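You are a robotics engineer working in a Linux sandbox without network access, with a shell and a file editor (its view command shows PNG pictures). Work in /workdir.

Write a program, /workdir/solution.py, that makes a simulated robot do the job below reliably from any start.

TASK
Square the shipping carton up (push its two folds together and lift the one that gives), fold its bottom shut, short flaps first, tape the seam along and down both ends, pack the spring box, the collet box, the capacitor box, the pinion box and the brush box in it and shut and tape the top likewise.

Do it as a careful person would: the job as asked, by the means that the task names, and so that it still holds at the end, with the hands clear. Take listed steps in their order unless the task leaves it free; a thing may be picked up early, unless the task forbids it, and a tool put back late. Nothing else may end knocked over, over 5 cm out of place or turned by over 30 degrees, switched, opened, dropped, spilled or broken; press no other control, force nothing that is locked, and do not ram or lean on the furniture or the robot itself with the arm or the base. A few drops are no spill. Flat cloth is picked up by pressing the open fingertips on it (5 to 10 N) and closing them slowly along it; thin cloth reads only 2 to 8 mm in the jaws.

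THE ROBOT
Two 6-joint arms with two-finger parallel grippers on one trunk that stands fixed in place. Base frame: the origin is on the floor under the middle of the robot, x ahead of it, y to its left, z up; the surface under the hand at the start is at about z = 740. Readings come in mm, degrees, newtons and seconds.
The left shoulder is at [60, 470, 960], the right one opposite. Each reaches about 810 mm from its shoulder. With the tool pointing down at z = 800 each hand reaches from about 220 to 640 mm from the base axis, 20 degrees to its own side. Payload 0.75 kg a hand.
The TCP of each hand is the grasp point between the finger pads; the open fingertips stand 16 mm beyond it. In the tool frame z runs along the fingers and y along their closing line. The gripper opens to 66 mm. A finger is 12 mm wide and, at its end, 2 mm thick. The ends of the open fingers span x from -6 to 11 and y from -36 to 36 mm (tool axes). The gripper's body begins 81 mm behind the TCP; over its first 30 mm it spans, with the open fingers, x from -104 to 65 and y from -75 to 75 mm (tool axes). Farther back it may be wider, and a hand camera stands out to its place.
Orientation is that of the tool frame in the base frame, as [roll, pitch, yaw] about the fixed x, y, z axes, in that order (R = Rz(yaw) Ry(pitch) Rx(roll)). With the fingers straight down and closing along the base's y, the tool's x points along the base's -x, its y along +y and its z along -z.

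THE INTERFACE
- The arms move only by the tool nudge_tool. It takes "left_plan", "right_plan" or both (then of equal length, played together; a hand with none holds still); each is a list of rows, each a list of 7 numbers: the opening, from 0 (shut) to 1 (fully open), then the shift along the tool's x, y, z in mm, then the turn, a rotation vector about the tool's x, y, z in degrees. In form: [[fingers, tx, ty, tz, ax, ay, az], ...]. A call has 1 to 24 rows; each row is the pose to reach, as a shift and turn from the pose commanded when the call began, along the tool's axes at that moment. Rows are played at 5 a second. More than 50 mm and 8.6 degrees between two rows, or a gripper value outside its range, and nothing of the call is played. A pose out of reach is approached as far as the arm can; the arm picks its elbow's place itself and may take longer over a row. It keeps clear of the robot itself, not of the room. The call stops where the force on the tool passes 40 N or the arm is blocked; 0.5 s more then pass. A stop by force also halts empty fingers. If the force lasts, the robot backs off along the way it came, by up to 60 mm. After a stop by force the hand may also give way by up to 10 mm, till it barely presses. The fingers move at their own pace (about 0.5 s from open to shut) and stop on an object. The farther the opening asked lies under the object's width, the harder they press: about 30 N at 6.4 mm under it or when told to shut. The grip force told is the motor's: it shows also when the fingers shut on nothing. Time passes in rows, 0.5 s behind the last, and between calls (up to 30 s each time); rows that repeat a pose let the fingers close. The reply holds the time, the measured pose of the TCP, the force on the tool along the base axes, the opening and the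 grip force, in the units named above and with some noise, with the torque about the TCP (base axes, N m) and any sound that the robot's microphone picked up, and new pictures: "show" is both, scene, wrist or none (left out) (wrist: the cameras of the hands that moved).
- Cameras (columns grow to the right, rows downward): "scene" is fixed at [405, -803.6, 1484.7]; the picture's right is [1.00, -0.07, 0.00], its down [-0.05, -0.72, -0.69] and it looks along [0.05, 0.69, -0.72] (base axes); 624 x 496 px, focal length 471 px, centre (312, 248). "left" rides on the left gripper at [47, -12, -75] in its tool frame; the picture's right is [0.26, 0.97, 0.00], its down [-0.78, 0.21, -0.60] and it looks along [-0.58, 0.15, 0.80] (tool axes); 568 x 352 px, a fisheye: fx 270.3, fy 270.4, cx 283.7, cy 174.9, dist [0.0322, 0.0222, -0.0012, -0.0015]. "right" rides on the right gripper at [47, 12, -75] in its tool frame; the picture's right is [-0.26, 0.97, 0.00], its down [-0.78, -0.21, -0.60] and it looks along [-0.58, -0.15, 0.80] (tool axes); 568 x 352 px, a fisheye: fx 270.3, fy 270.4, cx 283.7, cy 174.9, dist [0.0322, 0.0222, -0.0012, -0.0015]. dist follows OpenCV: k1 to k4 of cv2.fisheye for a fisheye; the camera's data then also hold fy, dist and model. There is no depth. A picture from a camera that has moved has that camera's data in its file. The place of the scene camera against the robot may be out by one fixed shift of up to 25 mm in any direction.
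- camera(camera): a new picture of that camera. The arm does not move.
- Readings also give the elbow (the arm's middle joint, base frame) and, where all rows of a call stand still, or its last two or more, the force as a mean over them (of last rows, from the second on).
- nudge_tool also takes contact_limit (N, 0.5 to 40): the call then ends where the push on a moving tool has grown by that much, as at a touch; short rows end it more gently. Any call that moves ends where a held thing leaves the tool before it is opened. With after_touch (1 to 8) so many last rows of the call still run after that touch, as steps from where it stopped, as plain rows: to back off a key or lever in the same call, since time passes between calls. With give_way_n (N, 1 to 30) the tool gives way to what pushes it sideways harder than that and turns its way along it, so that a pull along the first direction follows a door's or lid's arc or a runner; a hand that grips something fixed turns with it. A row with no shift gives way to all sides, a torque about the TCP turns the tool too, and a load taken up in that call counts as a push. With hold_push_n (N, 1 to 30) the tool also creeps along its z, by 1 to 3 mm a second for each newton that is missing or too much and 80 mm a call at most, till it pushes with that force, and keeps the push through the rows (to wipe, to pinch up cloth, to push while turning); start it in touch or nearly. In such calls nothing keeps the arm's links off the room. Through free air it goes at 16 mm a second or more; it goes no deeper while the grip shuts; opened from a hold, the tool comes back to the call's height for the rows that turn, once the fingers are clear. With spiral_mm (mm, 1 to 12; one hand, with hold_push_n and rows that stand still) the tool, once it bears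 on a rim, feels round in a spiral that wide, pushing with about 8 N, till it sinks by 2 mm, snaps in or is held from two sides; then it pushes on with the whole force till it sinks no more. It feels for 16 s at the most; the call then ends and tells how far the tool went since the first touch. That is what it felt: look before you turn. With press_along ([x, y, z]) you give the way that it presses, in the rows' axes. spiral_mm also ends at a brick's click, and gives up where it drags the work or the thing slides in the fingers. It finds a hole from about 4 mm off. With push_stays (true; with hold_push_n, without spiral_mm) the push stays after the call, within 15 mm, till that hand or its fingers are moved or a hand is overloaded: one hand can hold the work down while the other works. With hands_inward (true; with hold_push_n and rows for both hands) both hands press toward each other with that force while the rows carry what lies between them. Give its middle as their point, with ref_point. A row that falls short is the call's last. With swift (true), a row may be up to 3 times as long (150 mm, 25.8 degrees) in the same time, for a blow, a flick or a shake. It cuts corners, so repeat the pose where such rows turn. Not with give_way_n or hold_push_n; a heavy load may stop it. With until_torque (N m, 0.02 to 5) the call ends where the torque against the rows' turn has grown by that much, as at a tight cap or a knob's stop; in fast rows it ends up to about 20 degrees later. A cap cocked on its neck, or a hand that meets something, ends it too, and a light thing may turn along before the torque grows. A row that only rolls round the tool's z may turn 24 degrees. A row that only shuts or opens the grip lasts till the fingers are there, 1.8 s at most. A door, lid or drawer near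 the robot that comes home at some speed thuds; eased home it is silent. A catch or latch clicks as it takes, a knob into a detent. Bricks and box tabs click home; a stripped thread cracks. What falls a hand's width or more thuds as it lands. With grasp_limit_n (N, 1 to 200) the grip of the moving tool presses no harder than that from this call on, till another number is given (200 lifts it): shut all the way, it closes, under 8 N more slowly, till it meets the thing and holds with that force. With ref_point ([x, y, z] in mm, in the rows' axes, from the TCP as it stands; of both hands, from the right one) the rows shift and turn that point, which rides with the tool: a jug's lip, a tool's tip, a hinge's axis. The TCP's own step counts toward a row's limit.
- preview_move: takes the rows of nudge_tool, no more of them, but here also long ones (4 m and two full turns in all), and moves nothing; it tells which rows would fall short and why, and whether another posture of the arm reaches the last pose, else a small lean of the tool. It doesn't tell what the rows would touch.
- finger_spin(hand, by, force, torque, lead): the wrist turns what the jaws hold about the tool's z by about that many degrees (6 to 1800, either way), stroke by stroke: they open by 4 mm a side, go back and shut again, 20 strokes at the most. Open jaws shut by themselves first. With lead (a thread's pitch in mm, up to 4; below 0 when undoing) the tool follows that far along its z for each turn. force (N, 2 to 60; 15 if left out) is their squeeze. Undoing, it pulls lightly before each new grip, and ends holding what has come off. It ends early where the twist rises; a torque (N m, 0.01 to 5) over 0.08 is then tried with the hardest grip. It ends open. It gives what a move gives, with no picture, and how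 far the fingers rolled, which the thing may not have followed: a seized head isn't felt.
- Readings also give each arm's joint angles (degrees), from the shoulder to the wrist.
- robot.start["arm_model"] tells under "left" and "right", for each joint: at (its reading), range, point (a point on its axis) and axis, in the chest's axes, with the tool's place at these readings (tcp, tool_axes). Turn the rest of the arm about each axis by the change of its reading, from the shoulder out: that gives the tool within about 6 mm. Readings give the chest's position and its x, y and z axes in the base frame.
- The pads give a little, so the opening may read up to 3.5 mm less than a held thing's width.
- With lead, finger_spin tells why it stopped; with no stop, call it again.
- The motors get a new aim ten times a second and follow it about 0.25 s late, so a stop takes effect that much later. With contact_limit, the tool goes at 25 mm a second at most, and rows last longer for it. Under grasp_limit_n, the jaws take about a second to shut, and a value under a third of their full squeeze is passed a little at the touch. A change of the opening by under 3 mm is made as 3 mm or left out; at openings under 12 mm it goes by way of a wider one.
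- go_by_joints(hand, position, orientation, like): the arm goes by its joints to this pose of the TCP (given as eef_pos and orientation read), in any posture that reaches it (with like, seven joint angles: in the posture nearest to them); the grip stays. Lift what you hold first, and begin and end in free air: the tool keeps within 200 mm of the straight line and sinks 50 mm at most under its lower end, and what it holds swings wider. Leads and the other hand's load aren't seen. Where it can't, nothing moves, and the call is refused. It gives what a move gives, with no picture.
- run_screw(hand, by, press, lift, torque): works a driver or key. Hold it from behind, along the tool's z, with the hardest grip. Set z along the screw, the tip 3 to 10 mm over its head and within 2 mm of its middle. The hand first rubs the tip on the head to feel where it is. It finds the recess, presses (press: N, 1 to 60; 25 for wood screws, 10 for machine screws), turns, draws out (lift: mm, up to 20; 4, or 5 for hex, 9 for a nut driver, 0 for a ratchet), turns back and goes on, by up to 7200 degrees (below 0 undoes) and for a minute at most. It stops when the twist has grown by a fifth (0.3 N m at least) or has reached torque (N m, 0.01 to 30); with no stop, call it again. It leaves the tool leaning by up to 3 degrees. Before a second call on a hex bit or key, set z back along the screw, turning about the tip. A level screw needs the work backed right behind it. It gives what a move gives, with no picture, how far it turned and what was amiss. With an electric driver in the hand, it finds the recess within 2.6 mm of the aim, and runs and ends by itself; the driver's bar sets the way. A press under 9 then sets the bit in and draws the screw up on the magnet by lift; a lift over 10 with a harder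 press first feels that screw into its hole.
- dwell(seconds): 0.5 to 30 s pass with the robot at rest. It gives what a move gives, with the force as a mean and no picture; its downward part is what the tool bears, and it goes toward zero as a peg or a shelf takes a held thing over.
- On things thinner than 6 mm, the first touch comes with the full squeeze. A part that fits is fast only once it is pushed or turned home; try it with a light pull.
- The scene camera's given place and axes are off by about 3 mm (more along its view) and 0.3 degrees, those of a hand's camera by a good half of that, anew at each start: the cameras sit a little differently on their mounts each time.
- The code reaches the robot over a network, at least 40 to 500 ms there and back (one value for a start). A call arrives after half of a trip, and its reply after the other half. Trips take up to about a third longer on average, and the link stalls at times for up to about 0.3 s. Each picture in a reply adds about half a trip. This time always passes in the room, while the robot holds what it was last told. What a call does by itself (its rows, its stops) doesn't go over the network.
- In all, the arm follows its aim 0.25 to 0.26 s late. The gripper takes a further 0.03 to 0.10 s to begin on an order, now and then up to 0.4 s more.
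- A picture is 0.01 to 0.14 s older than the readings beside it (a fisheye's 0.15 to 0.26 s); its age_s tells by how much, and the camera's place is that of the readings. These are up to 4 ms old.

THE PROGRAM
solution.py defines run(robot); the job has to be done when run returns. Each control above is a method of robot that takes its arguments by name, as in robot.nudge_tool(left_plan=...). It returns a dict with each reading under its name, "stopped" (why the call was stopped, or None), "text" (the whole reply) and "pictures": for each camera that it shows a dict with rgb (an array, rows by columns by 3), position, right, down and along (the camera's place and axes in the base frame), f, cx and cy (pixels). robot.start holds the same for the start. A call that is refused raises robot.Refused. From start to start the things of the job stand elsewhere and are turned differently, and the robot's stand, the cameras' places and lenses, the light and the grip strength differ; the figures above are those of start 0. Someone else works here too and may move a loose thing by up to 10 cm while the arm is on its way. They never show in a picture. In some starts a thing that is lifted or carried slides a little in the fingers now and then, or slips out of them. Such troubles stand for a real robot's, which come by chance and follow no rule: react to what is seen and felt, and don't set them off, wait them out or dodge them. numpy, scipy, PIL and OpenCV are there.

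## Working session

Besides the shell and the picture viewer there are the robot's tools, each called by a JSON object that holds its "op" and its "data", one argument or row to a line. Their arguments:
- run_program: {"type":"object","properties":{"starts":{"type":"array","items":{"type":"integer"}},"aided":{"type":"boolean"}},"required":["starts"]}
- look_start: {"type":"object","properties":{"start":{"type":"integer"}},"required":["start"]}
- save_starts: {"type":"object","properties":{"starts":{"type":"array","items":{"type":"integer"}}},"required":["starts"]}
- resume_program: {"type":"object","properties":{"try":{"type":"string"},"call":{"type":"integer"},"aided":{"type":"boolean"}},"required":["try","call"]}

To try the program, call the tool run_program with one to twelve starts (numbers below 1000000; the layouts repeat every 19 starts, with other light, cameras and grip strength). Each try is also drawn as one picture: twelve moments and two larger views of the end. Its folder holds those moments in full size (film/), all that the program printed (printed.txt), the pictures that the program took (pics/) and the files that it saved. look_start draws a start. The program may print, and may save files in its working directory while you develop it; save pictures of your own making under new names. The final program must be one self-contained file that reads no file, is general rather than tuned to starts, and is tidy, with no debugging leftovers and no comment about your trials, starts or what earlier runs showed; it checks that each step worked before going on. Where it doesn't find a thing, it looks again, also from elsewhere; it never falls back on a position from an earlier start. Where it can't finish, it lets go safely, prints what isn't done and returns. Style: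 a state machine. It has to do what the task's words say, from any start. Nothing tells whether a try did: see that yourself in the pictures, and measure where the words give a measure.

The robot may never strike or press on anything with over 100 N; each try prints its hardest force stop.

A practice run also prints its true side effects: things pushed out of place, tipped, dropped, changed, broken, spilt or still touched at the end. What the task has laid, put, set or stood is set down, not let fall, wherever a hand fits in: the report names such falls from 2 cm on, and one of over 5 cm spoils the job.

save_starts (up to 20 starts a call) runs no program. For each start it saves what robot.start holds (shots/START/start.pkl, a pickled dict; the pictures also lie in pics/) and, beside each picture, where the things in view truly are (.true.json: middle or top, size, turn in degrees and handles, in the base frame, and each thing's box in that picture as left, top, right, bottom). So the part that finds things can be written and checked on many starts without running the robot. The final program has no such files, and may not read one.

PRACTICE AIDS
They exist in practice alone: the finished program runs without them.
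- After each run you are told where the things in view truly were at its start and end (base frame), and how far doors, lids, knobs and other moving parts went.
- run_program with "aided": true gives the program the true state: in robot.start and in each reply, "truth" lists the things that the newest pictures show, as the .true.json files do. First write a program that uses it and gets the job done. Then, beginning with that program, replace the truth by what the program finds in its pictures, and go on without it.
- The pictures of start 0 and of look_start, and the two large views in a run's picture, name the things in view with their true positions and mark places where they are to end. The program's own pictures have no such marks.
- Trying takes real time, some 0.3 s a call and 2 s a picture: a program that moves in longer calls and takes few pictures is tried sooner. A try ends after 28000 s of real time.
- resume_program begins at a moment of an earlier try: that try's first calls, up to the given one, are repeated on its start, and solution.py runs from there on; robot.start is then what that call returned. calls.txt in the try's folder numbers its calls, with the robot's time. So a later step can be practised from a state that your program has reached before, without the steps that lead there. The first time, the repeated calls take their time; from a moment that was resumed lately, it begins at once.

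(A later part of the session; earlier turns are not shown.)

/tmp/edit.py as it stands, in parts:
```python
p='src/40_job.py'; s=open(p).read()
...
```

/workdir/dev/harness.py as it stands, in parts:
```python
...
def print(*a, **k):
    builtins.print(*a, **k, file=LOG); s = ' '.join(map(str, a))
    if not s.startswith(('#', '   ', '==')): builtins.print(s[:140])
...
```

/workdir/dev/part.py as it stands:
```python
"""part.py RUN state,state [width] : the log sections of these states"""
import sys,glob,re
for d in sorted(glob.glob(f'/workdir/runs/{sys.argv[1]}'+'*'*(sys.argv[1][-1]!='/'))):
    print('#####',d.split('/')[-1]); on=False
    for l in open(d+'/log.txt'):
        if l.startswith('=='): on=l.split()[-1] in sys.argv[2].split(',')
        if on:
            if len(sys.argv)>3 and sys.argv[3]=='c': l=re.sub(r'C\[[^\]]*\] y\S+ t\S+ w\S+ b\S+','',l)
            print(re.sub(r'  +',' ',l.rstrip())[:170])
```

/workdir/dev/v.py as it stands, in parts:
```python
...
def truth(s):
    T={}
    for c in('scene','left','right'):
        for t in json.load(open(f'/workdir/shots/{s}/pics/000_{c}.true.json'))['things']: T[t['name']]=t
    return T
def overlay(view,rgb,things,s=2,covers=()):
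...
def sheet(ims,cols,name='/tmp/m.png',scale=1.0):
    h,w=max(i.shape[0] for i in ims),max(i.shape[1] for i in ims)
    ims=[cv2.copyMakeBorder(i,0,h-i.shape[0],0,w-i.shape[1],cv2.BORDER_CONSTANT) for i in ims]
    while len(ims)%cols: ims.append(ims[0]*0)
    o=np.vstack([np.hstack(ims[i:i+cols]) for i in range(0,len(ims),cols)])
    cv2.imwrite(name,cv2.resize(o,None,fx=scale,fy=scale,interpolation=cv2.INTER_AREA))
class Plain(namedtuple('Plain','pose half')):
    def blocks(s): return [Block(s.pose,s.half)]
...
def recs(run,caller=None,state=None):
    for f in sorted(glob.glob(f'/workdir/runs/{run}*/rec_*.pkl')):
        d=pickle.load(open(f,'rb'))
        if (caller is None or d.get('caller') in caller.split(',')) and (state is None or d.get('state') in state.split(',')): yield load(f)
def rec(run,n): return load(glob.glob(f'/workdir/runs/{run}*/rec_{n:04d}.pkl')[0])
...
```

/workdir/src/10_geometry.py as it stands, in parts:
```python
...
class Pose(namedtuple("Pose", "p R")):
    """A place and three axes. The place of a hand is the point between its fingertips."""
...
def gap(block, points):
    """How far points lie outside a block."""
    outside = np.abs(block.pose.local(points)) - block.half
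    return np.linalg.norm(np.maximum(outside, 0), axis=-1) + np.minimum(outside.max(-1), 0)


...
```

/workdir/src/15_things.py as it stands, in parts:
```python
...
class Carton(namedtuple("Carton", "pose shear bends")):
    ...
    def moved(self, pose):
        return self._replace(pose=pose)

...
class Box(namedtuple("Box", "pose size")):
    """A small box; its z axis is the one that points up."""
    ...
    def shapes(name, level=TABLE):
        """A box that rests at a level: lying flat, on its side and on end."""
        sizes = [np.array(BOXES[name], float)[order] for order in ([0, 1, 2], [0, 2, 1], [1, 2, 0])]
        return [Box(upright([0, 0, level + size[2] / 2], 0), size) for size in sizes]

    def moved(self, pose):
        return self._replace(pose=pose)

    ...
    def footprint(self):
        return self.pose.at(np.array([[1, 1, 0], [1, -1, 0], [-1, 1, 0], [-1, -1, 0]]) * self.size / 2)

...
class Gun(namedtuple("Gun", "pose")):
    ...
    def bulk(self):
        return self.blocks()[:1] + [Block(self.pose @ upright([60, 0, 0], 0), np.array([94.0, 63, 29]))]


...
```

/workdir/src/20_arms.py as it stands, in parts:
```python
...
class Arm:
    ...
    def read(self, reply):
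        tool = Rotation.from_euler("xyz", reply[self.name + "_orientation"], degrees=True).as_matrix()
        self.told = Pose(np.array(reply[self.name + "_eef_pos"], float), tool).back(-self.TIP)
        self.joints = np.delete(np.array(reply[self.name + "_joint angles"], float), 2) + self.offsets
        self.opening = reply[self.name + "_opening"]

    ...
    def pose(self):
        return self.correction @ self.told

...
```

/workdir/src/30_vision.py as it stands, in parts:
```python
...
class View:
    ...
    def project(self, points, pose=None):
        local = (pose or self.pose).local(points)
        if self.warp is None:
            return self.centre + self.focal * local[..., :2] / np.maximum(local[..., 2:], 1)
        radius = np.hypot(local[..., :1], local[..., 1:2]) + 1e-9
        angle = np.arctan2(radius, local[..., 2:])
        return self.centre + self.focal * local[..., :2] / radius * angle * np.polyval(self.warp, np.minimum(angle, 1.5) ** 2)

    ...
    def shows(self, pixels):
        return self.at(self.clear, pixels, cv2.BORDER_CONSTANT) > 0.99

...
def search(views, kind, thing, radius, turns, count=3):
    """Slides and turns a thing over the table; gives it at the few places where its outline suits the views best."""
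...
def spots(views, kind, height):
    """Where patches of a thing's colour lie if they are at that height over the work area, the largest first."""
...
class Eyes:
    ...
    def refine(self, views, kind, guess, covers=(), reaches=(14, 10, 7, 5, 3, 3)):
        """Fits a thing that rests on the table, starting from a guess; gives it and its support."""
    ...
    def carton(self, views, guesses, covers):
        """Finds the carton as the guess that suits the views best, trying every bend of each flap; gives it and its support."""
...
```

View /tmp/m.png

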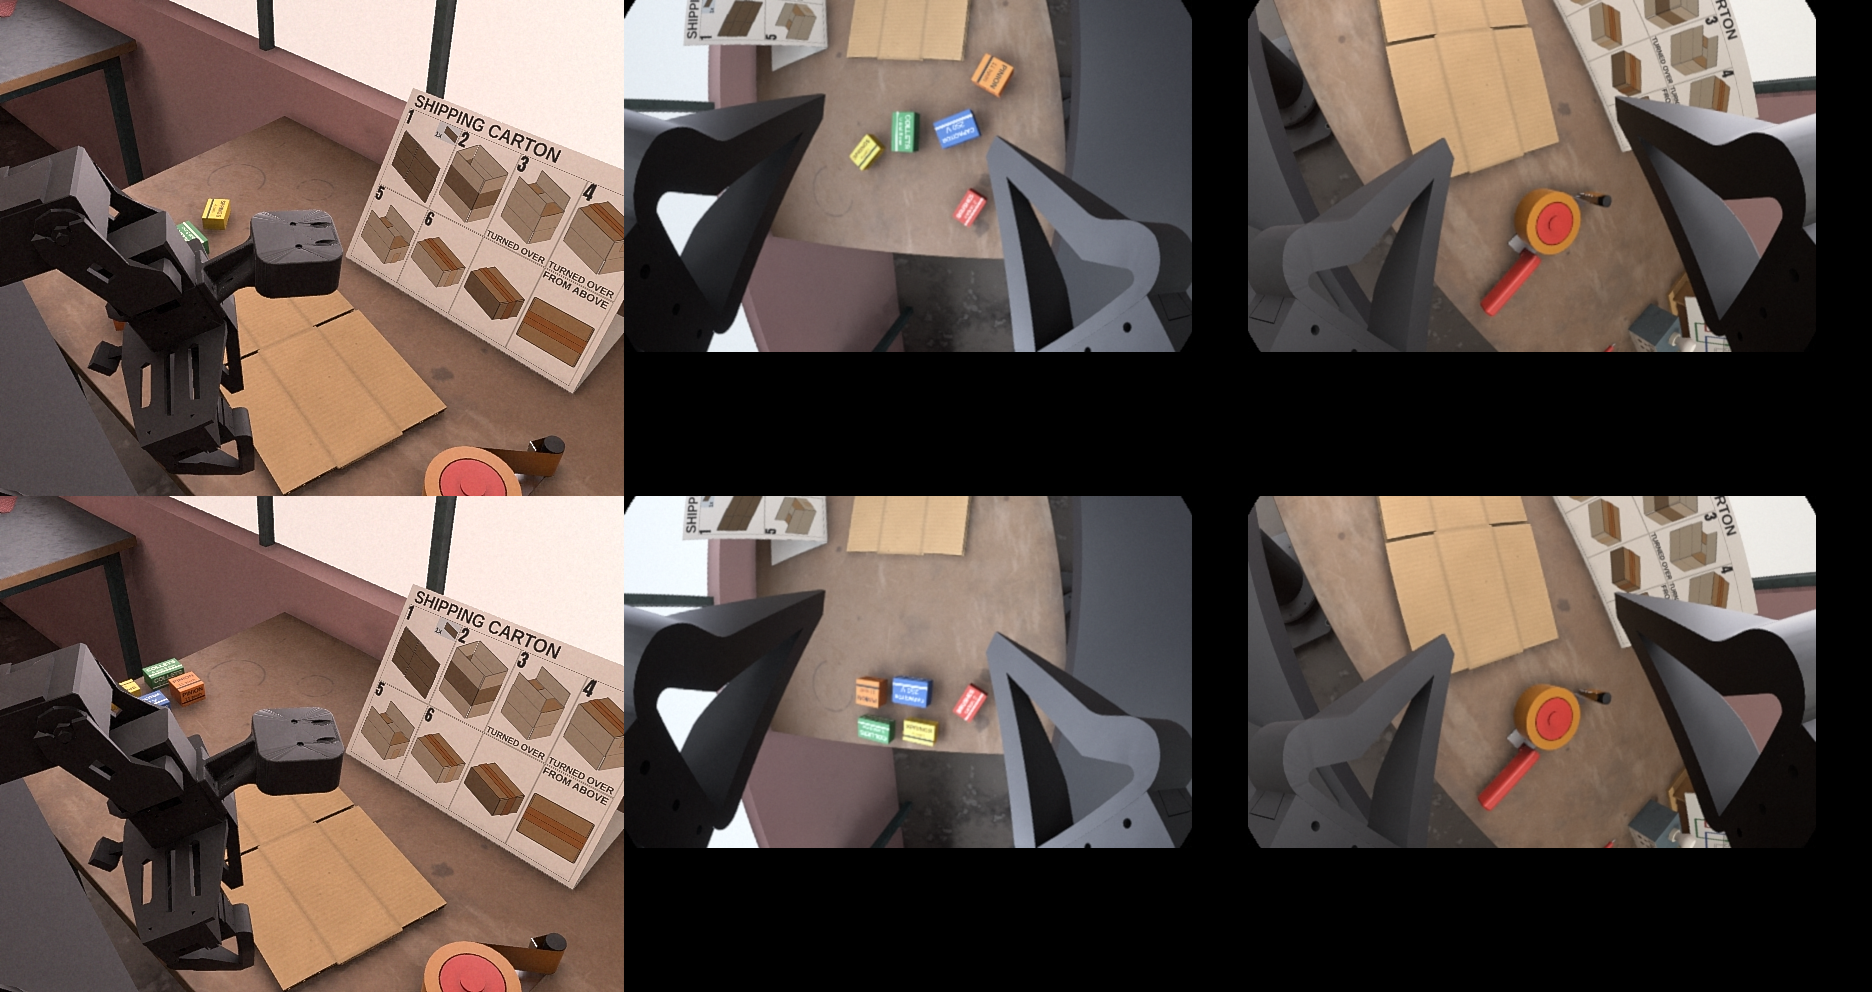

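```bash
cd /workdir && grep -n "class Gun" -A50 src/15_things.py; grep -n "class Box" -A32 src/15_things.py; sed -n 135,255p src/30_vision.py
```

```text
99:class Gun(namedtuple("Gun", "pose")):
100-    """The tape gun, in a frame whose x runs from the handle to the roller and whose z is along the roller."""
101-
102-    ON_SIDE, WEIGHT = 29.0, 5.0
103-    ROLLER, ROLLER_RADIUS = np.array([141.5, -50.5, 0]), 12.0
104-    BALLS = np.array([[42, 8, 0, 58], [130, -45, 0, 32], [-40, -17, 0, 25], [-130, -17, 0, 25]], float)
105-
106-    def moved(self, pose):
107-        return self._replace(pose=pose)
108-
109-    def blocks(self):
110-        """The coloured parts: the handle, and the roll as eight slices."""
111-        roll = [Block(self.pose @ upright([37, 11, 2], 22.5 * i), np.array([51.0, 10.1, 24])) for i in range(8)]
112-        return [Block(self.pose @ upright([-89.5, -15.5, 1], 0), np.array([64.0, 10, 18]))] + roll
113-
114-    @staticmethod
115-    def grip(slope):
116-        """The hand's pose in the gun's frame."""
117-        return Pose(np.array([-50.0, -17, -10]), axes(X * cos(slope) - Z * sin(slope), X))
118-
119-    def bulk(self):
120-        return self.blocks()[:1] + [Block(self.pose @ upright([60, 0, 0], 0), np.array([94.0, 63, 29]))]
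121-
122-
123-class Handle(Gun):
124-    """What a hand's camera sees of the tape gun from close by."""
125-
126-    def blocks(self):
127-        return [Block(self.pose @ upright([-86.5, -17, 1], 0), np.array([62.0, 10, 18]))]
128-
129-
130-BOXES = {"spring": (60, 40, 26), "collet": (70, 42, 30), "capacitor": (66, 46, 32), "pinion": (50, 50, 36),
131-         "brush": (56, 36, 24)}
75:class Box(namedtuple("Box", "pose size")):
76-    """A small box; its z axis is the one that points up."""
77-
78-    @staticmethod
79-    def shapes(name, level=TABLE):
80-        """A box that rests at a level: lying flat, on its side and on end."""
81-        sizes = [np.array(BOXES[name], float)[order] for order in ([0, 1, 2], [0, 2, 1], [1, 2, 0])]
82-        return [Box(upright([0, 0, level + size[2] / 2], 0), size) for size in sizes]
83-
84-    def moved(self, pose):
85-        return self._replace(pose=pose)
86-
87-    def blocks(self):
88-        return [Block(self.pose, self.size / 2)]
89-
90-    def footprint(self):
91-        return self.pose.at(np.array([[1, 1, 0], [1, -1, 0], [-1, 1, 0], [-1, -1, 0]]) * self.size / 2)
92-
93-    def grip(self, quarter, lean, skew=0, tilt=0):
94-        """A hand's pose in the box's frame, its wrist leaning away from its camera. Squeezing undoes skew and tilt."""
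95-        place = np.array([-min(max(lean - 5, 0), 10) * (quarter % 2 == 0), 0, self.size[2] / 2 - 13])
96-        return upright(np.zeros(3), 90 * quarter + skew) @ Pose(place, turn(X, tilt) @ axes(X * sin(lean) - Z * cos(lean), X))
97-
98-
99-class Gun(namedtuple("Gun", "pose")):
100-    """The tape gun, in a frame whose x runs from the handle to the roller and whose z is along the roller."""
101-
102-    ON_SIDE, WEIGHT = 29.0, 5.0
103-    ROLLER, ROLLER_RADIUS = np.array([141.5, -50.5, 0]), 12.0
104-    BALLS = np.array([[42, 8, 0, 58], [130, -45, 0, 32], [-40, -17, 0, 25], [-130, -17, 0, 25]], float)
105-
106-    def moved(self, pose):
107-        return self._replace(pose=pose)

def places(blocks, number, local):
    origins, turns = np.array([block.pose.p for block in blocks]), np.array([block.pose.R * block.half for block in blocks])
    return origins[number] + np.einsum("nij,nj->ni", turns[number], local)


def edge_points(blocks, spacing):
    """Points on all edges: the block's number, the place as a share of its half size and the edge's direction."""
    rows = []
    for (number, block), axis in itertools.product(enumerate(blocks), range(3)):
        count = int(2 * block.half[axis] / spacing)
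        along = np.outer((2 * np.arange(count) + 1) / max(count, 1) - 1, np.eye(3)[axis])
        for a, b in itertools.product((1, -1), repeat=2):
            local = along + [(0, a, b), (a, 0, b), (a, b, 0)][axis]
            rows.append(np.column_stack([np.full(count, number), local, np.tile(block.pose.R[:, axis], (count, 1))]))
    rows = np.vstack(rows)
    return rows[:, 0].astype(int), rows[:, 1:4], rows[:, 4:]


def edges_in(view, kind, blocks, covers=(), masked=True):
    """The points where a view should show a thing's outline, with the normal outward, or a carton's inner edges."""
    number, local, direction = edge_points(blocks, 9 if kind == "carton" else 5)
    points = places(blocks, number, local)
    pixel = view.project(points)
    keep = np.flatnonzero(view.shows(pixel) if masked else view.pose.local(points)[:, 2] > 0)
    depth = cast(blocks + list(covers), view.pose.p, view.rays(pixel[keep]))[0]
    keep = keep[depth > np.linalg.norm(points[keep] - view.pose.p, axis=1) - 2]
    tangent = view.project(points[keep] + direction[keep]) - pixel[keep]
    normal = tangent[:, ::-1] * [1, -1] / (np.linalg.norm(tangent, axis=1, keepdims=True) + 1e-9)
    beside = pixel[keep] + np.array([-3.5, -0.7, 0.7, 3.5])[:, None, None] * normal
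    depth, _, face = cast(blocks, view.pose.p, view.rays(beside.reshape(-1, 2)))
    depth, face = depth.reshape(4, len(keep)), face.reshape(4, len(keep), 3)
    hit = depth < 1e5
    outline = (hit[0] == hit[1]) & (hit[2] == hit[3]) & (hit[1] != hit[2])
    inner = hit.all(0) & ((np.abs((face[0] * face[3]).sum(1)) < 0.87) | (np.abs(depth[1] - depth[2]) > 25))
    useful = outline | inner & (kind == "carton")
    normal[hit[3] & outline] *= -1
    return Edges(number[keep][useful], local[keep][useful], pixel[keep][useful], normal[useful], outline[useful])


def contrasts(view, kind, edges, reach):
    """How strongly the picture shows each edge at each whole offset along its normal; brightly lit card has little colour."""
    if not len(edges.block):
        return np.zeros((0, 2 * reach + 1))
    across = np.arange(-reach - 3, reach + 4)[:, None] * edges.normal[:, None]
    along = np.array([-1.5, 0, 1.5])[:, None, None, None] * (edges.normal[:, None, ::-1] * [1, -1])
    pixels = edges.pixel[:, None] + across + along

    def drop(image, weights):
        return ndimage.correlate1d(view.at(image, pixels).mean(0), weights, axis=1)[:, 3:-3]

    step = [0.25, 0.35, 0.4, 0, -0.4, -0.35, -0.25]
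    outline = np.maximum(drop(view.tint(kind), step), 0.7 * ramp(drop(view.light, step), 0.1, 0.45) if kind == "carton" else 0)
    inner = np.tanh(np.abs(drop(view.light, [0.1, 0.35, 0.55, 0, -0.55, -0.35, -0.1])) / 0.25)
    shown = ndimage.minimum_filter1d(view.shows(pixels[1]), 5, axis=1)[:, 3:-3]
    return np.where(edges.outline[:, None], outline, 0.8 * inner) * shown


def evidence(views, kind, thing, covers=()):
    """For each point on a thing's edges: its block, whether it is on the outline, and whether its view confirms it."""
    blocks = thing.blocks()
    edges = [edges_in(view, kind, blocks, covers) for view in views]
    confirmed = [contrasts(view, kind, found, 2).max(1) > 0.3 for view, found in zip(views, edges)]
    return np.concatenate([e.block for e in edges]), np.concatenate([e.outline for e in edges]), np.concatenate(confirmed)


def support(views, kind, thing, covers=()):
    """The share of a thing's outline that the views confirm. A scrap counts for little, the gun's handle for half."""
    block, outline, confirmed = evidence(views, kind, thing, covers)
    parts = [outline & (block == 0), outline & (block > 0)] if kind == "gun" else [outline]
    return np.mean([confirmed[part].sum() / (part.sum() + 5) for part in parts])


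def merit(views, carton, covers):
    """How many of the pictures' edges a carton explains, less those that it claims in vain."""
    edges = [edges_in(view, "carton", carton.blocks(), covers) for view in views]
    return sum((np.minimum(contrasts(view, "carton", found, 3).max(1), 0.8) - 0.35) @ np.where(found.outline, 1, 0.5)
               for view, found in zip(views, edges))


def slid(thing, x):
    """The thing shifted over the table by the first two numbers and turned by the third."""
    return thing.moved(thing.pose.turned(Z, x[2]) + [x[0], x[1], 0])


def fit(views, kind, make, spread, reaches, covers=()):
    """Adjusts a thing and the cameras till its edges lie on those in the pictures.

    `make` builds the thing from numbers that are 0 to within `spread`; edges are sought within `reaches` pixels.
    """
    count = len(spread)
    spread = np.concatenate([spread] + [view.spread for view in views])
    x = np.concatenate([np.zeros(count)] + [view.x for view in views])
    for reach in reaches:
        shapes = [make(x[:count] + step).blocks() for step in np.vstack([np.zeros(count), 0.1 * np.eye(count)])]
        slopes, misses, weights = [], [], []
        for index, view in enumerate(views):
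            edges = edges_in(view, kind, shapes[0], covers)
            points = [places(shape, edges.block, edges.local) for shape in shapes]
            moved = [view.project(p) for p in points[1:]]
            moved += [view.project(points[0], view.make(view.x + step)) for step in 0.1 * np.eye(6)]
            slope = np.zeros((len(edges.block), len(x)))
            slope[:, np.r_[:count, count + 6 * index + np.arange(6)]] = ((moved - edges.pixel) * edges.normal).sum(2).T / 0.1
            offsets, seen = np.arange(-reach, reach + 1), contrasts(view, kind, edges, reach)
            best = (np.minimum(seen, 0.8 + 0.2 * seen) * np.exp(-(offsets / reach) ** 2)).argmax(1)
            strength = seen[np.arange(len(best)), best]
            peak = np.maximum(seen - 0.5 * strength[:, None], 0) * (np.abs(offsets - offsets[best, None]) <= 2)
            slopes.append(slope)
            misses.append(peak @ offsets / (peak.sum(1) + 1e-9))
            weights.append(ramp(strength, 0.15, 0.6) * np.where(edges.outline, 1, 0.5))
        slopes, misses, weights = np.vstack(slopes), np.concatenate(misses), np.concatenate(weights)
        change, scale = np.zeros(len(x)), max(reach / 4, 0.8)
        for tolerance in (2 * scale, scale, scale):
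            trusted = slopes.T * weights / (1 + ((misses - slopes @ change) / tolerance) ** 2) / (1.5 * scale) ** 2
            change = np.linalg.solve(trusted @ slopes + np.diag(spread ** -2), trusted @ misses - x / spread ** 2)
        x = x + change
        for view, part in zip(views, x[count:].reshape(-1, 6)):
            view.adjust(part)
    return make(x[:count])
```

```bash
cd /workdir && cat > /tmp/a.py <<'EOF'
exec(open('/workdir/dev/v.py').read())
a,b=rec('112_start99',39),rec('112_start99',44)
views=a.views+b.views; E=b.E
r=rec('112_start99',138); covers=r.gun.bulk()+r.carton.blocks()
print(r.gun.pose.p, [ (k.pose.p,k.half) for k in r.gun.bulk()])
ims=[]
for shape in Box.shapes('brush'):
    print('shape',shape.size)
    for place in spots(views,'brush',shape.pose.p[2]):
        print(' spot',place,min(gap(k,place) for k in covers))
        if min(gap(k,place) for k in covers)<=5: continue
        for option in search(views,'brush',shape.moved(Pose(place,shape.pose.R)),21,range(0,180,15),2):
            thing,share=E.refine(views,'brush',option,covers,(7,5,3,3))
            hidden=[int((~view.shows(view.project(thing.footprint()))).sum()) for view in views]
            print('    ',thing.pose.p,round(share,2),hidden,min(gap(k,thing.pose.p) for k in covers))
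            if len(ims)<2 and share>0.65: ims.append(overlay(views[1 if thing.pose.p[1]>0 else 2],views[1 if thing.pose.p[1]>0 else 2].rgb,[('brush',thing)],covers=covers))
sheet(ims,2,scale=0.8)
EOF
python /tmp/a.py
```

```text
[ 470.1 -601.4  769. ] [(array([ 393. , -649.3,  770. ]), array([64., 10., 18.])), (array([ 525.8, -578.9,  769. ]), array([94., 63., 29.]))]
shape [56. 36. 24.]
 spot [ 395.3 -666.2  752. ] 6.536209746734123
     [ 396.6 -664.8  752. ] 0.74 [4, 4, 0] 5.801795441823977
     [ 384.2 -670.3  752. ] 0.71 [4, 4, 0] 6.200137244318061
 spot [ 517.2 -604.7  752. ] -12.0
 spot [ 525.6 -558.7  752. ] -12.0
 spot [334.6 177.3 752. ] 259.390514729233
     [328.8 172.6 752. ] 0.81 [4, 1, 4] 255.43588961571305
     [324.1 185.1 752. ] 0.66 [4, 2, 4] 268.48488052431895
shape [56. 24. 36.]
 spot [ 394.  -661.9  758. ] 2.0852832242908406
 spot [ 514.2 -601.3  758. ] -18.0
 spot [ 522.2 -560.7  758. ] -18.0
 spot [333.6 175.6 758. ] 258.07756371415564
     [326.5 170.4 758. ] 0.81 [4, 1, 4] 253.78304257805675
     [332.2 166.7 758. ] 0.82 [4, 1, 4] 249.3999250865968
shape [36. 24. 56.]
 spot [ 391.9 -654.7  768. ] -5.33292764644786
 spot [ 509.  -595.7  768. ] -28.0
 spot [ 516.6 -564.1  768. ] -28.0
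 spot [332.  172.8 768. ] 256.21971242117553
     [327.3 170.7 768. ] 0.78 [4, 1, 4] 254.74872563541007
     [329.2 176.7 768. ] 0.73 [4, 1, 4] 260.393898119217
```

View /tmp/m.png

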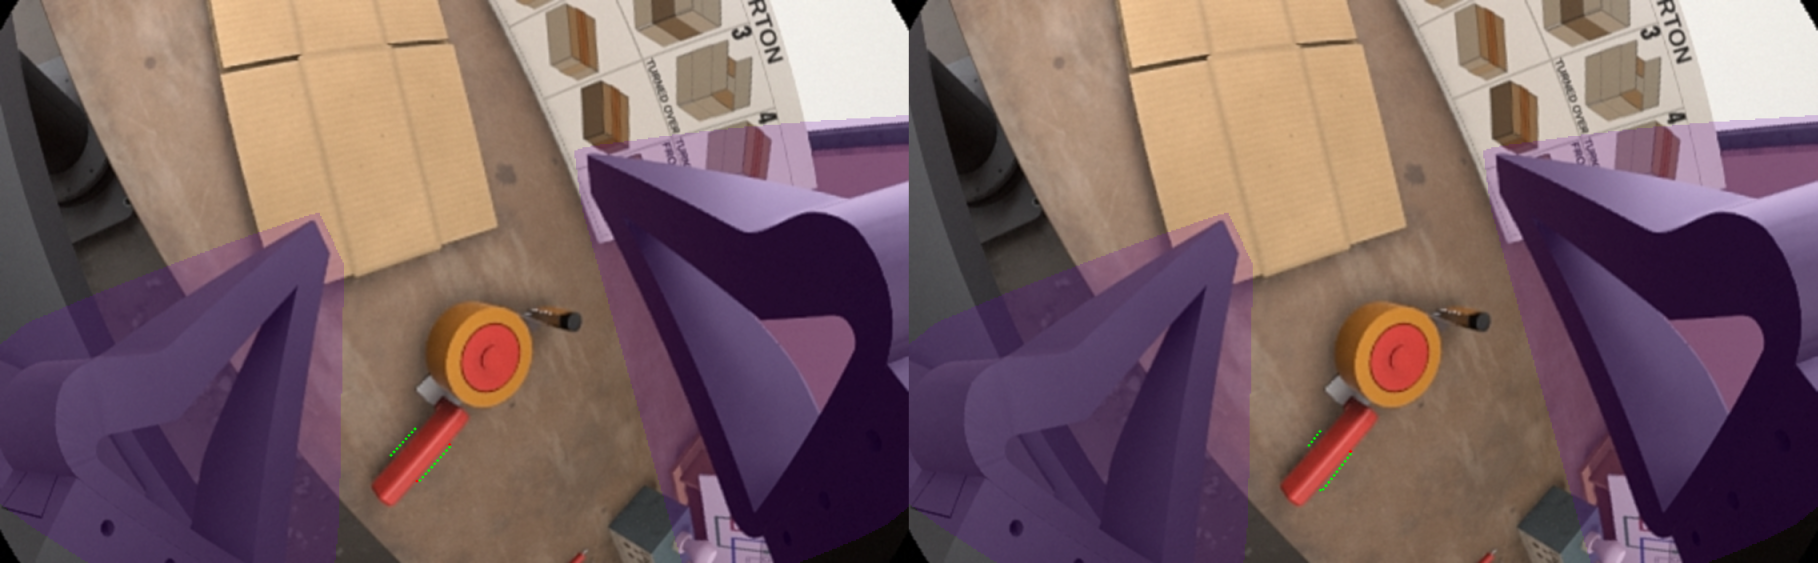

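```bash
cd /workdir && python dev/part.py 112_start99/ pack,seek,put_back,inspect,splay | awk '/#6[0-9][0-9]|#7[0-4][0-9]/{p=1} p' | head -90; cat runs/112_start99/printed.txt | tail -20; grep -n "^66[3-9]\|^67[0-2]" runs/112_start99/calls.txt | cut -c1-250
```

```text
#603 ('down', 'spring') r[-3 -2 -2]o39 C[ 442 -158 791] y-47 t0 w92 b2/-65/-1/-61 box[-69 -36 -27] y1 t7
 carton 0.96 d[1 1 0] y-0 w0 b1/-1/1/1 C[ 436 -163 790] y-47 t0 w92 b-0/-64/-1/-57
== #611 t=1542 r=1213 pack
 locate col 0.92 d[2 0 0] y-0
#619 ('picked', 'collet', (0, 0, 0, 0)) l[ 0 1 -1]o41 C[ 436 -163 790] y-47 t0 w92 b1/-64/-1/-57
#626 ('down', 'collet') l[-1 2 -2]o41 box[-206 109 -35] y-22 t0
 locate col 0.92 d[0 1 0] y-0
== #632 t=1592 r=1245 pack
 locate col 0.92 d[6 2 0] y-0
#644 ('picked', 'collet', (2, -11)) r[-1 0 1]o0 C[ 436 -163 790] y-47 t0 w92 b-0/-64/-1/-57
pack: the fingers have missed the collet box
== #650 t=1632 r=1268 seek
 find col 0.92 d[-1 0 0] y-1
== #658 t=1647 r=1281 pack
 locate col 0.92 d[-1 1 0] y0
!! STOP 668 stopped in row 2 (right hand): the force on the tool passed its limit at 40 N (the readings are from after the stop); the commanded pose is now the measured o
pack: stopped in row 2 (right hand): the force on the tool passed its limit at 40 N (the readings are from after the stop); the commanded pose is now the measured one
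== #677 t=1698 r=1308 seek
 find col 0.92 d[-1 0 0] y-1
== #685 t=1714 r=1321 pack
 locate col 0.92 d[-1 1 0] y0
#697 ('picked', 'collet', (0, -11)) r[-2 -1 -1]o41 C[ 436 -162 790] y-46 t0 w92 b1/-64/-1/-57
 locate 0.88 d[ 1 -1 0] y-0 w1 b1/-2/1/-0 C[ 436 -162 790] y-46 t0 w92 b-0/-64/-1/-57
#706 ('down', 'collet') r[-3 -2 -2]o41 box[-29 27 -25] y-1 t7
 carton 0.96 d[2 1 0] y-0 w0 b1/-1/0/0 C[ 436 -162 790] y-46 t0 w92 b-0/-64/-1/-57
== #714 t=1784 r=1371 pack
 locate cap 0.92 d[0 0 0] y-0
#722 ('picked', 'capacitor', (0, 0, 0, 0)) l[-1 1 -1]o44
#727 ('down', 'capacitor') l[ 0 1 -1]o44 box[-202 110 -34] y-23 t0
 locate cap 0.92 d[0 0 0] y-0
== #733 t=1830 r=1397 pack
 locate cap 0.92 d[6 2 0] y0
#743 ('picked', 'capacitor', (2, -11)) r[ 1 -2 -4]o44 C[ 436 -162 790] y-46 t0 w92 b-0/-64/-1/-57
 locate 0.86 d[ 1 -3 0] y-1 w1 b2/-2/1/0 C[ 436 -162 790] y-46 t0 w92 b-0/-64/-1/-57
#751 ('down', 'capacitor') r[-3 -2 -2]o44 C[ 436 -162 790] y-46 t0 w92 b-0/-64/-0/-57 box[ 32 30 -22] y-1 t7
 carton 0.97 d[2 1 0] y-0 w0 b1/-1/1/0 C[ 436 -162 790] y-46 t0 w92 b-0/-64/-1/-57
== #759 t=1882 r=1441 pack
 locate pin 0.90 d[3 0 0] y-0
#767 ('picked', 'pinion', (0, 0, 0, 0)) l[-1 1 -1]o49 C[ 436 -162 790] y-46 t0 w92 b1/-64/-1/-57
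#771 ('down', 'pinion') l[-1 1 -1]o49 box[-204 109 -31] y-23 t0
 locate pin 0.90 d[1 1 0] y-1
== #777 t=1927 r=1466 pack
 locate pin 0.84 d[2 1 0] y-0
#788 ('picked', 'pinion', (0, 10)) r[ 0 -1 -3]o49
 locate 0.95 d[2 1 0] y-0 w1 b1/-1/1/-1 C[ 436 -162 790] y-46 t0 w92 b-0/-64/-1/-57
#797 ('down', 'pinion') r[-1 -2 -1]o49 C[ 436 -162 790] y-46 t0 w92 b-0/-65/-0/-57 box[ 1 -47 -23] y-1 t1
 carton 0.96 d[2 1 0] y-0 w1 b1/-1/1/0 C[ 436 -162 790] y-46 t0 w92 b-0/-64/-1/-57
== #805 t=1987 r=1509 pack
 locate bru 0.90 d[1 4 0] y-0
#812 ('picked', 'brush', (0, 0, 0, 0)) l[-1 1 1]o35 C[ 436 -162 790] y-46 t0 w92 b1/-64/-1/-57
#817 ('down', 'brush') l[1 0 0]o35 box[-204 108 -38] y-44 t0
 locate bru 0.90 d[0 1 0] y0
== #823 t=2032 r=1534 pack
 locate bru 0.88 d[0 0 0] y0
#835 ('picked', 'brush', (0, 19)) r[-1 -1 -2]o35 C[ 436 -162 790] y-46 t0 w92 b-0/-64/-1/-57
 locate 0.96 d[2 0 0] y-1 w1 b1/-3/1/-1 C[ 436 -162 790] y-46 t0 w92 b-0/-64/-1/-57
#845 ('down', 'brush') r[-1 0 1]o35 C[ 436 -162 790] y-46 t0 w92 b-0/-64/-0/-60 box[ 73 -33 -25] y0 t6
 carton 0.96 d[2 0 0] y-1 w1 b1/-1/0/0 C[ 435 -164 790] y-47 t0 w92 b-0/-64/-1/-57
clear: the brush box is not where it was
clear: the brush box is not where it was
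clear: the brush box is not where it was
clear: the brush box is not where it was
clear: the brush box is not as it was
clear: the fingers have missed the brush box
pack: the fingers have missed the collet box
!! STOP 668 stopped in row 2 (right hand): the force on the tool passed its limit at 40 N (the readings are from after the stop); the comman
pack: stopped in row 2 (right hand): the force on the tool passed its limit at 40 N (the readings are from after the stop); the commanded po
The carton is packed, shut and taped.
end r=1932 cpu=93
663:663 1667.6 s nudge_tool
664:664 1671.9 s nudge_tool
665:665 1673.6 s nudge_tool
666:666 1673.8 s camera
667:667 1675.7 s nudge_tool
668:668 1676.9 s nudge_tool
669:669 1678.2 s nudge_tool
670:670 1679.8 s nudge_tool
671:671 1683.3 s nudge_tool
672:672 1687.4 s nudge_tool
```

```bash
cd /workdir && cat > /tmp/a.py <<'EOF'
exec(open('/workdir/dev/v.py').read())
ims=[]
for r in recs('112_start99'):
    if 625<r.n<700:
        t=r.truth.get('collet box'); print(r.name,r.state,r.caller,[v.name for v in r.views],t and (t.get('centre'),t.get('yaw')), r.last['right_eef_pos'], r.last['right_orientation'],r.last['right_opening'])
        if r.caller=='spot' or r.n in(658,685): ims.append(np.ascontiguousarray(r.views[0].rgb[:,:,::-1]))
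sheet(ims,3)
EOF
python /tmp/a.py; grep -n "^#\?66[4-9] \|^#\?67[0-1] " runs/112_start99/plays.txt | cut -c1-400; head -3 runs/112_start99/plays.txt | cut -c1-300
```

```text
112_start99:630 pack spot ['left'] ([369.0, 66.0, 755.0], 21.0) [229.7, -549.1, 1101.8] [-179.1, 19.9, 157.8] 65.9
112_start99:638 pack spot ['right'] ([369.0, 66.0, 755.0], 21.0) [349.3, 59.7, 863.8] [180.0, 12.1, -156.9] 65.9
112_start99:653 seek seek ['scene'] ([309.0, 6.0, 755.0], 20.0) [231.6, -549.3, 1102.8] [-179.0, 20.6, 158.1] 65.9
112_start99:658 seek seek ['left', 'right'] ([309.0, 6.0, 755.0], 20.0) [344.7, -393.2, 1079.9] [140.7, -16.2, 100.5] 65.9
112_start99:666 pack spot ['right'] ([309.0, 6.0, 755.0], 20.0) [324.3, 11.7, 862.2] [-179.4, 9.6, 21.3] 65.9
112_start99:680 seek seek ['scene'] ([309.0, 6.0, 755.0], 20.0) [230.5, -550.5, 1101.5] [-178.8, 20.3, 157.3] 65.9
112_start99:685 seek seek ['left', 'right'] ([309.0, 6.0, 755.0], 20.0) [344.9, -392.9, 1079.6] [141.0, -16.2, 100.7] 65.9
112_start99:693 pack spot ['right'] ([309.0, 6.0, 755.0], 20.0) [323.7, 10.9, 860.3] [-179.7, 10.1, 21.4] 65.9
(2, 'survey', 'left', False, False, [-25.0, -45.0, 120.0, 0.0, 85.0, 0.0], [-1.0, -1.0, 1.0, 0.0, -1.0, -1.0], [0.0, 0.0, 0.0, 0.0, 0.0, 0.0], [0.0, 0.0, 0.0], [-28.0, -45.0, 120.4, 2.4, 84.6, -2.8], [-25.3, -45.353, 119.933, 0.0, 84.726, -0.33])
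(4, 'survey', 'right', False, False, [-25.0, -45.0, 120.0, 0.0, 85.0, 0.0], [-1.0, -1.0, 1.0, -0.5, 1.0, -1.0], [0.0, 0.0, 0.0, 0.0, 0.0, 0.0], [0.0, 0.0, 0.0], [-26.5, -45.3, 119.8, 1.2, 85.0, -1.5], [-25.3, -45.353, 119.933, -0.1, 85.066, -0.33])
(8, 'survey', 'left', True, False, [42.619, 20.581, 63.01, 14.61, 76.783, -37.342], [1.0, 1.0, -1.0, 1.0, -1.0, -1.0], [0.0, 0.0, 0.0, 0.0, 0.0, 0.0], [0.0, 0.0, 0.0], [42.4, 20.4, 63.0, 14.8, 76.9, -37.4], [42.919, 19.921, 62.029, 14.97, 76.513, -37.672])
```

View /tmp/m.png

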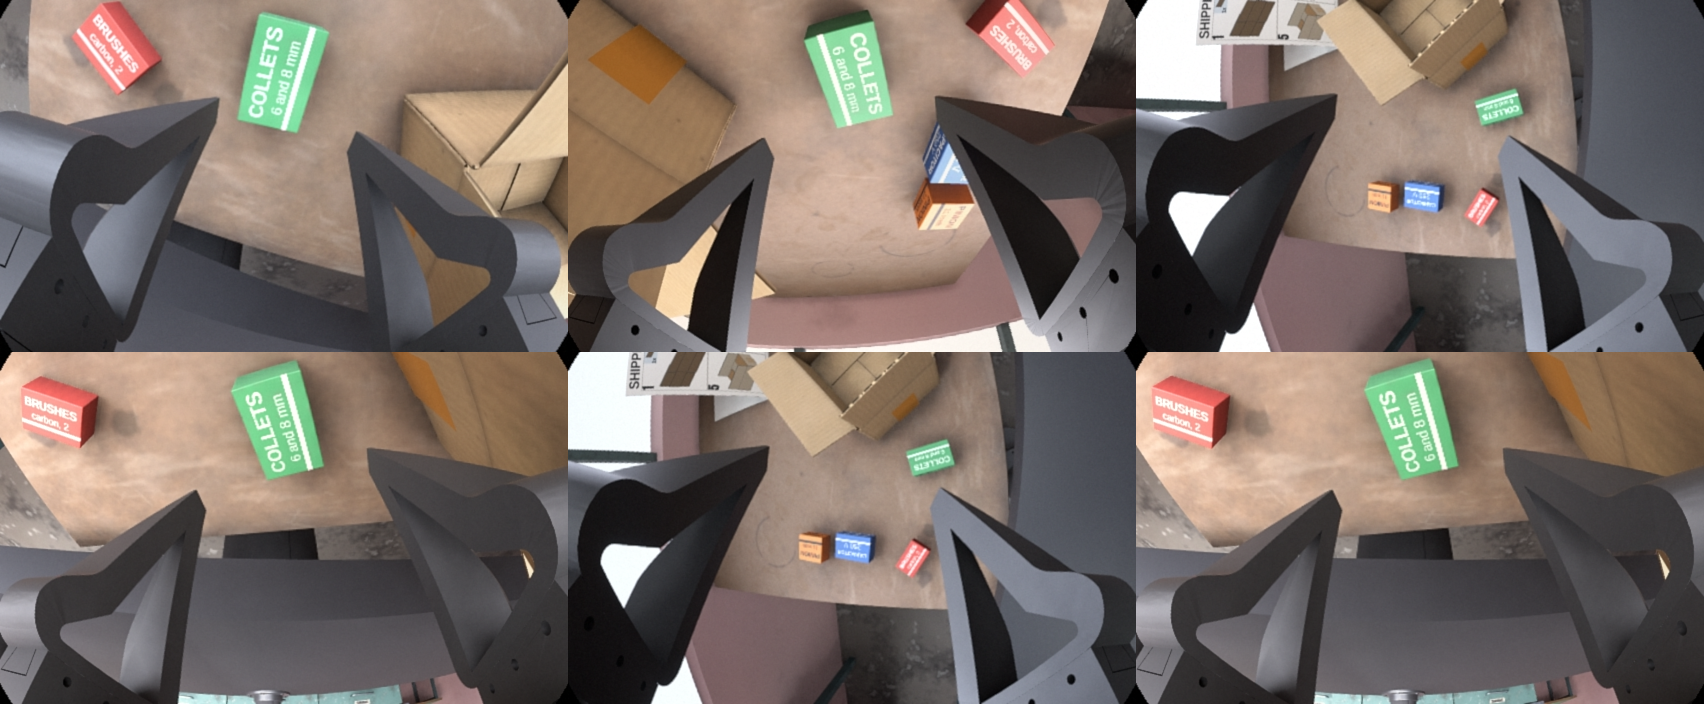

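```bash
cd /workdir && grep -n "^(66[4-9],\|^(69[1-7]," runs/112_start99/plays.txt | cut -c1-420; grep -n "plays" -B3 -A12 dev/harness.py | head -80; ls runs/112_start99 | grep -v "^rec_\|^ck_"
```

```text
506:(664, 'pack', 'right', True, False, [58.324, 54.093, 30.814, 7.175, 103.517, -139.311], [1.0, 1.0, -1.0, -1.0, 1.0, -1.0], [0.0, 0.0, 0.0, 0.0, 0.0, 0.0], [0.0, 0.0, 0.0], [58.344, 53.292, 31.423, 6.879, 102.782, -139.544], [58.624, 53.141, 29.863, 7.054, 103.731, -139.641])
507:(665, 'pack', 'right', True, False, [58.324, 54.34, 41.816, 6.981, 92.353, -140.708], [1.0, 1.0, 1.0, -1.0, -1.0, -1.0], [0.0, 0.0, 0.0, 0.0, 0.0, 0.0], [0.0, 0.0, 0.0], [58.344, 53.592, 42.723, 6.679, 91.582, -140.744], [58.624, 53.387, 41.766, 6.86, 92.228, -141.038])
508:(667, 'pack', 'right', True, False, [59.49, 54.427, 52.469, 7.012, 81.723, -142.254], [1.0, 1.0, 1.0, -0.762, -1.0, -1.0], [0.0, 0.0, 0.0, 0.0, 0.0, 0.0], [0.0, 0.0, 0.0], [60.344, 51.492, 51.023, 6.079, 81.682, -142.344], [59.79, 53.491, 52.438, 6.935, 81.598, -142.584])
509:(669, 'pack', 'right', False, False, [60.387, 51.338, 51.049, 5.94, 82.025, -142.59], [-0.282, -0.77, 0.629, 0.308, -0.283, 0.27], [0.0, 0.0, 0.0, 0.0, 0.0, 0.0], [0.0, 0.0, 0.0], [60.444, 50.092, 50.523, 5.879, 81.782, -142.344], [60.303, 48.99, 50.836, 6.068, 82.001, -142.5])
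520:(691, 'pack', 'right', True, False, [58.333, 54.18, 30.647, 7.143, 103.625, -139.531], [1.0, 1.0, -1.0, -1.0, 1.0, -1.0], [0.0, 0.0, 0.0, 0.0, 0.0, 0.0], [0.0, 0.0, 0.0], [58.144, 53.892, 30.323, 6.979, 103.482, -139.944], [58.633, 53.227, 29.697, 7.022, 103.839, -139.861])
521:(692, 'pack', 'right', True, False, [58.333, 54.397, 41.706, 6.947, 92.433, -140.925], [1.0, 1.0, 1.0, -1.0, -1.0, -1.0], [0.0, 0.0, 0.0, 0.0, 0.0, 0.0], [0.0, 0.0, 0.0], [58.344, 53.992, 42.423, 6.779, 91.982, -140.744], [58.633, 53.443, 41.657, 6.826, 92.308, -141.255])
522:(694, 'pack', 'right', True, False, [59.476, 54.548, 52.23, 7.006, 81.842, -142.261], [1.0, 1.0, 1.0, -0.671, -1.0, -1.0], [0.0, 0.0, 0.0, 0.0, 0.0, 0.0], [0.0, 0.0, 0.0], [59.644, 54.192, 52.423, 6.679, 81.582, -142.344], [59.776, 53.611, 52.199, 6.948, 81.718, -142.591])
523:(695, 'pack', 'right', True, False, [59.476, 54.548, 52.23, 7.006, 81.842, -142.261], [1.0, 1.0, -1.0, -0.671, -1.0, -1.0], [0.0, 0.393, -0.031, 0.0, 0.0, 0.0], [0.0, 0.0, 0.0], [59.644, 54.892, 51.723, 6.879, 81.982, -142.544], [59.776, 54.004, 51.269, 6.948, 81.718, -142.591])
524:(696, 'pack', 'right', True, False, [59.476, 57.053, 52.881, 7.073, 78.71, -142.654], [1.0, 1.0, 1.0, -0.34, -1.0, -1.0], [0.0, 0.393, -0.031, 0.0, 0.0, 0.0], [0.0, 0.0, 0.0], [59.644, 57.292, 52.823, 6.879, 78.882, -142.844], [59.776, 56.503, 52.828, 7.079, 78.586, -142.984])
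525:(697, 'pack', 'right', True, False, [59.476, 57.053, 52.881, 7.073, 78.71, -142.654], [1.0, 1.0, 1.0, -0.34, -1.0, -1.0], [0.0, 0.393, -0.031, 0.0, 0.0, 0.0], [0.0, 0.0, 0.0], [59.644, 57.292, 52.823, 6.879, 78.882, -142.844], [59.776, 56.503, 52.828, 7.079, 78.586, -142.984])
127-        cv2.imwrite(f'snap_{rig.robot.n:04d}_{name}.png', np.asarray(rig.call('camera', camera=name)['pictures'][name]['rgb'])[:, :, ::-1])
128-    print(out, *[h[:40] for h in rig.robot.heard]); rig.robot.heard.clear()
129-Job.note = note
130:_play = Rig.play; PLAYS = open('plays.txt', 'w', buffering=1)
131-def play(s, tracks, **o):
132-    _play(s, tracks, **o)
133-    for a in tracks:
134-        sent = a.posture(a.sent + a.base) + a.offsets
135-        PLAYS.write(repr((s.robot.n, Dev.state, a.name, bool(a.synced), a.load is not None, *[np.round(v, 3).tolist() for v in (a.aim, a.drift, a.trim, a.push, a.joints, sent)])) + '\n')
136-Rig.play = play
137-Rig.note = lambda s, what: note(Dev.job, what)
138-def save(job, name):
139-    rig = job.rig; robot, obs = rig.robot, rig.obstacles; rig.robot = rig.obstacles = None
140-    pickle.dump((job, Dev.gauge), open(f'ck_{robot.n:04d}_{name}.pkl', 'wb')); rig.robot, rig.obstacles = robot, obs
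141-class Loader(pickle.Unpickler):
142-    def find_class(s, m, n): return globals()[n] if n in globals() and not m.startswith(('numpy', 'scipy', 'builtins', 'collections')) else super().find_class(m, n)
calls.txt
film
film.png
log.txt
pics
plays.txt
printed.txt
solution.py
```

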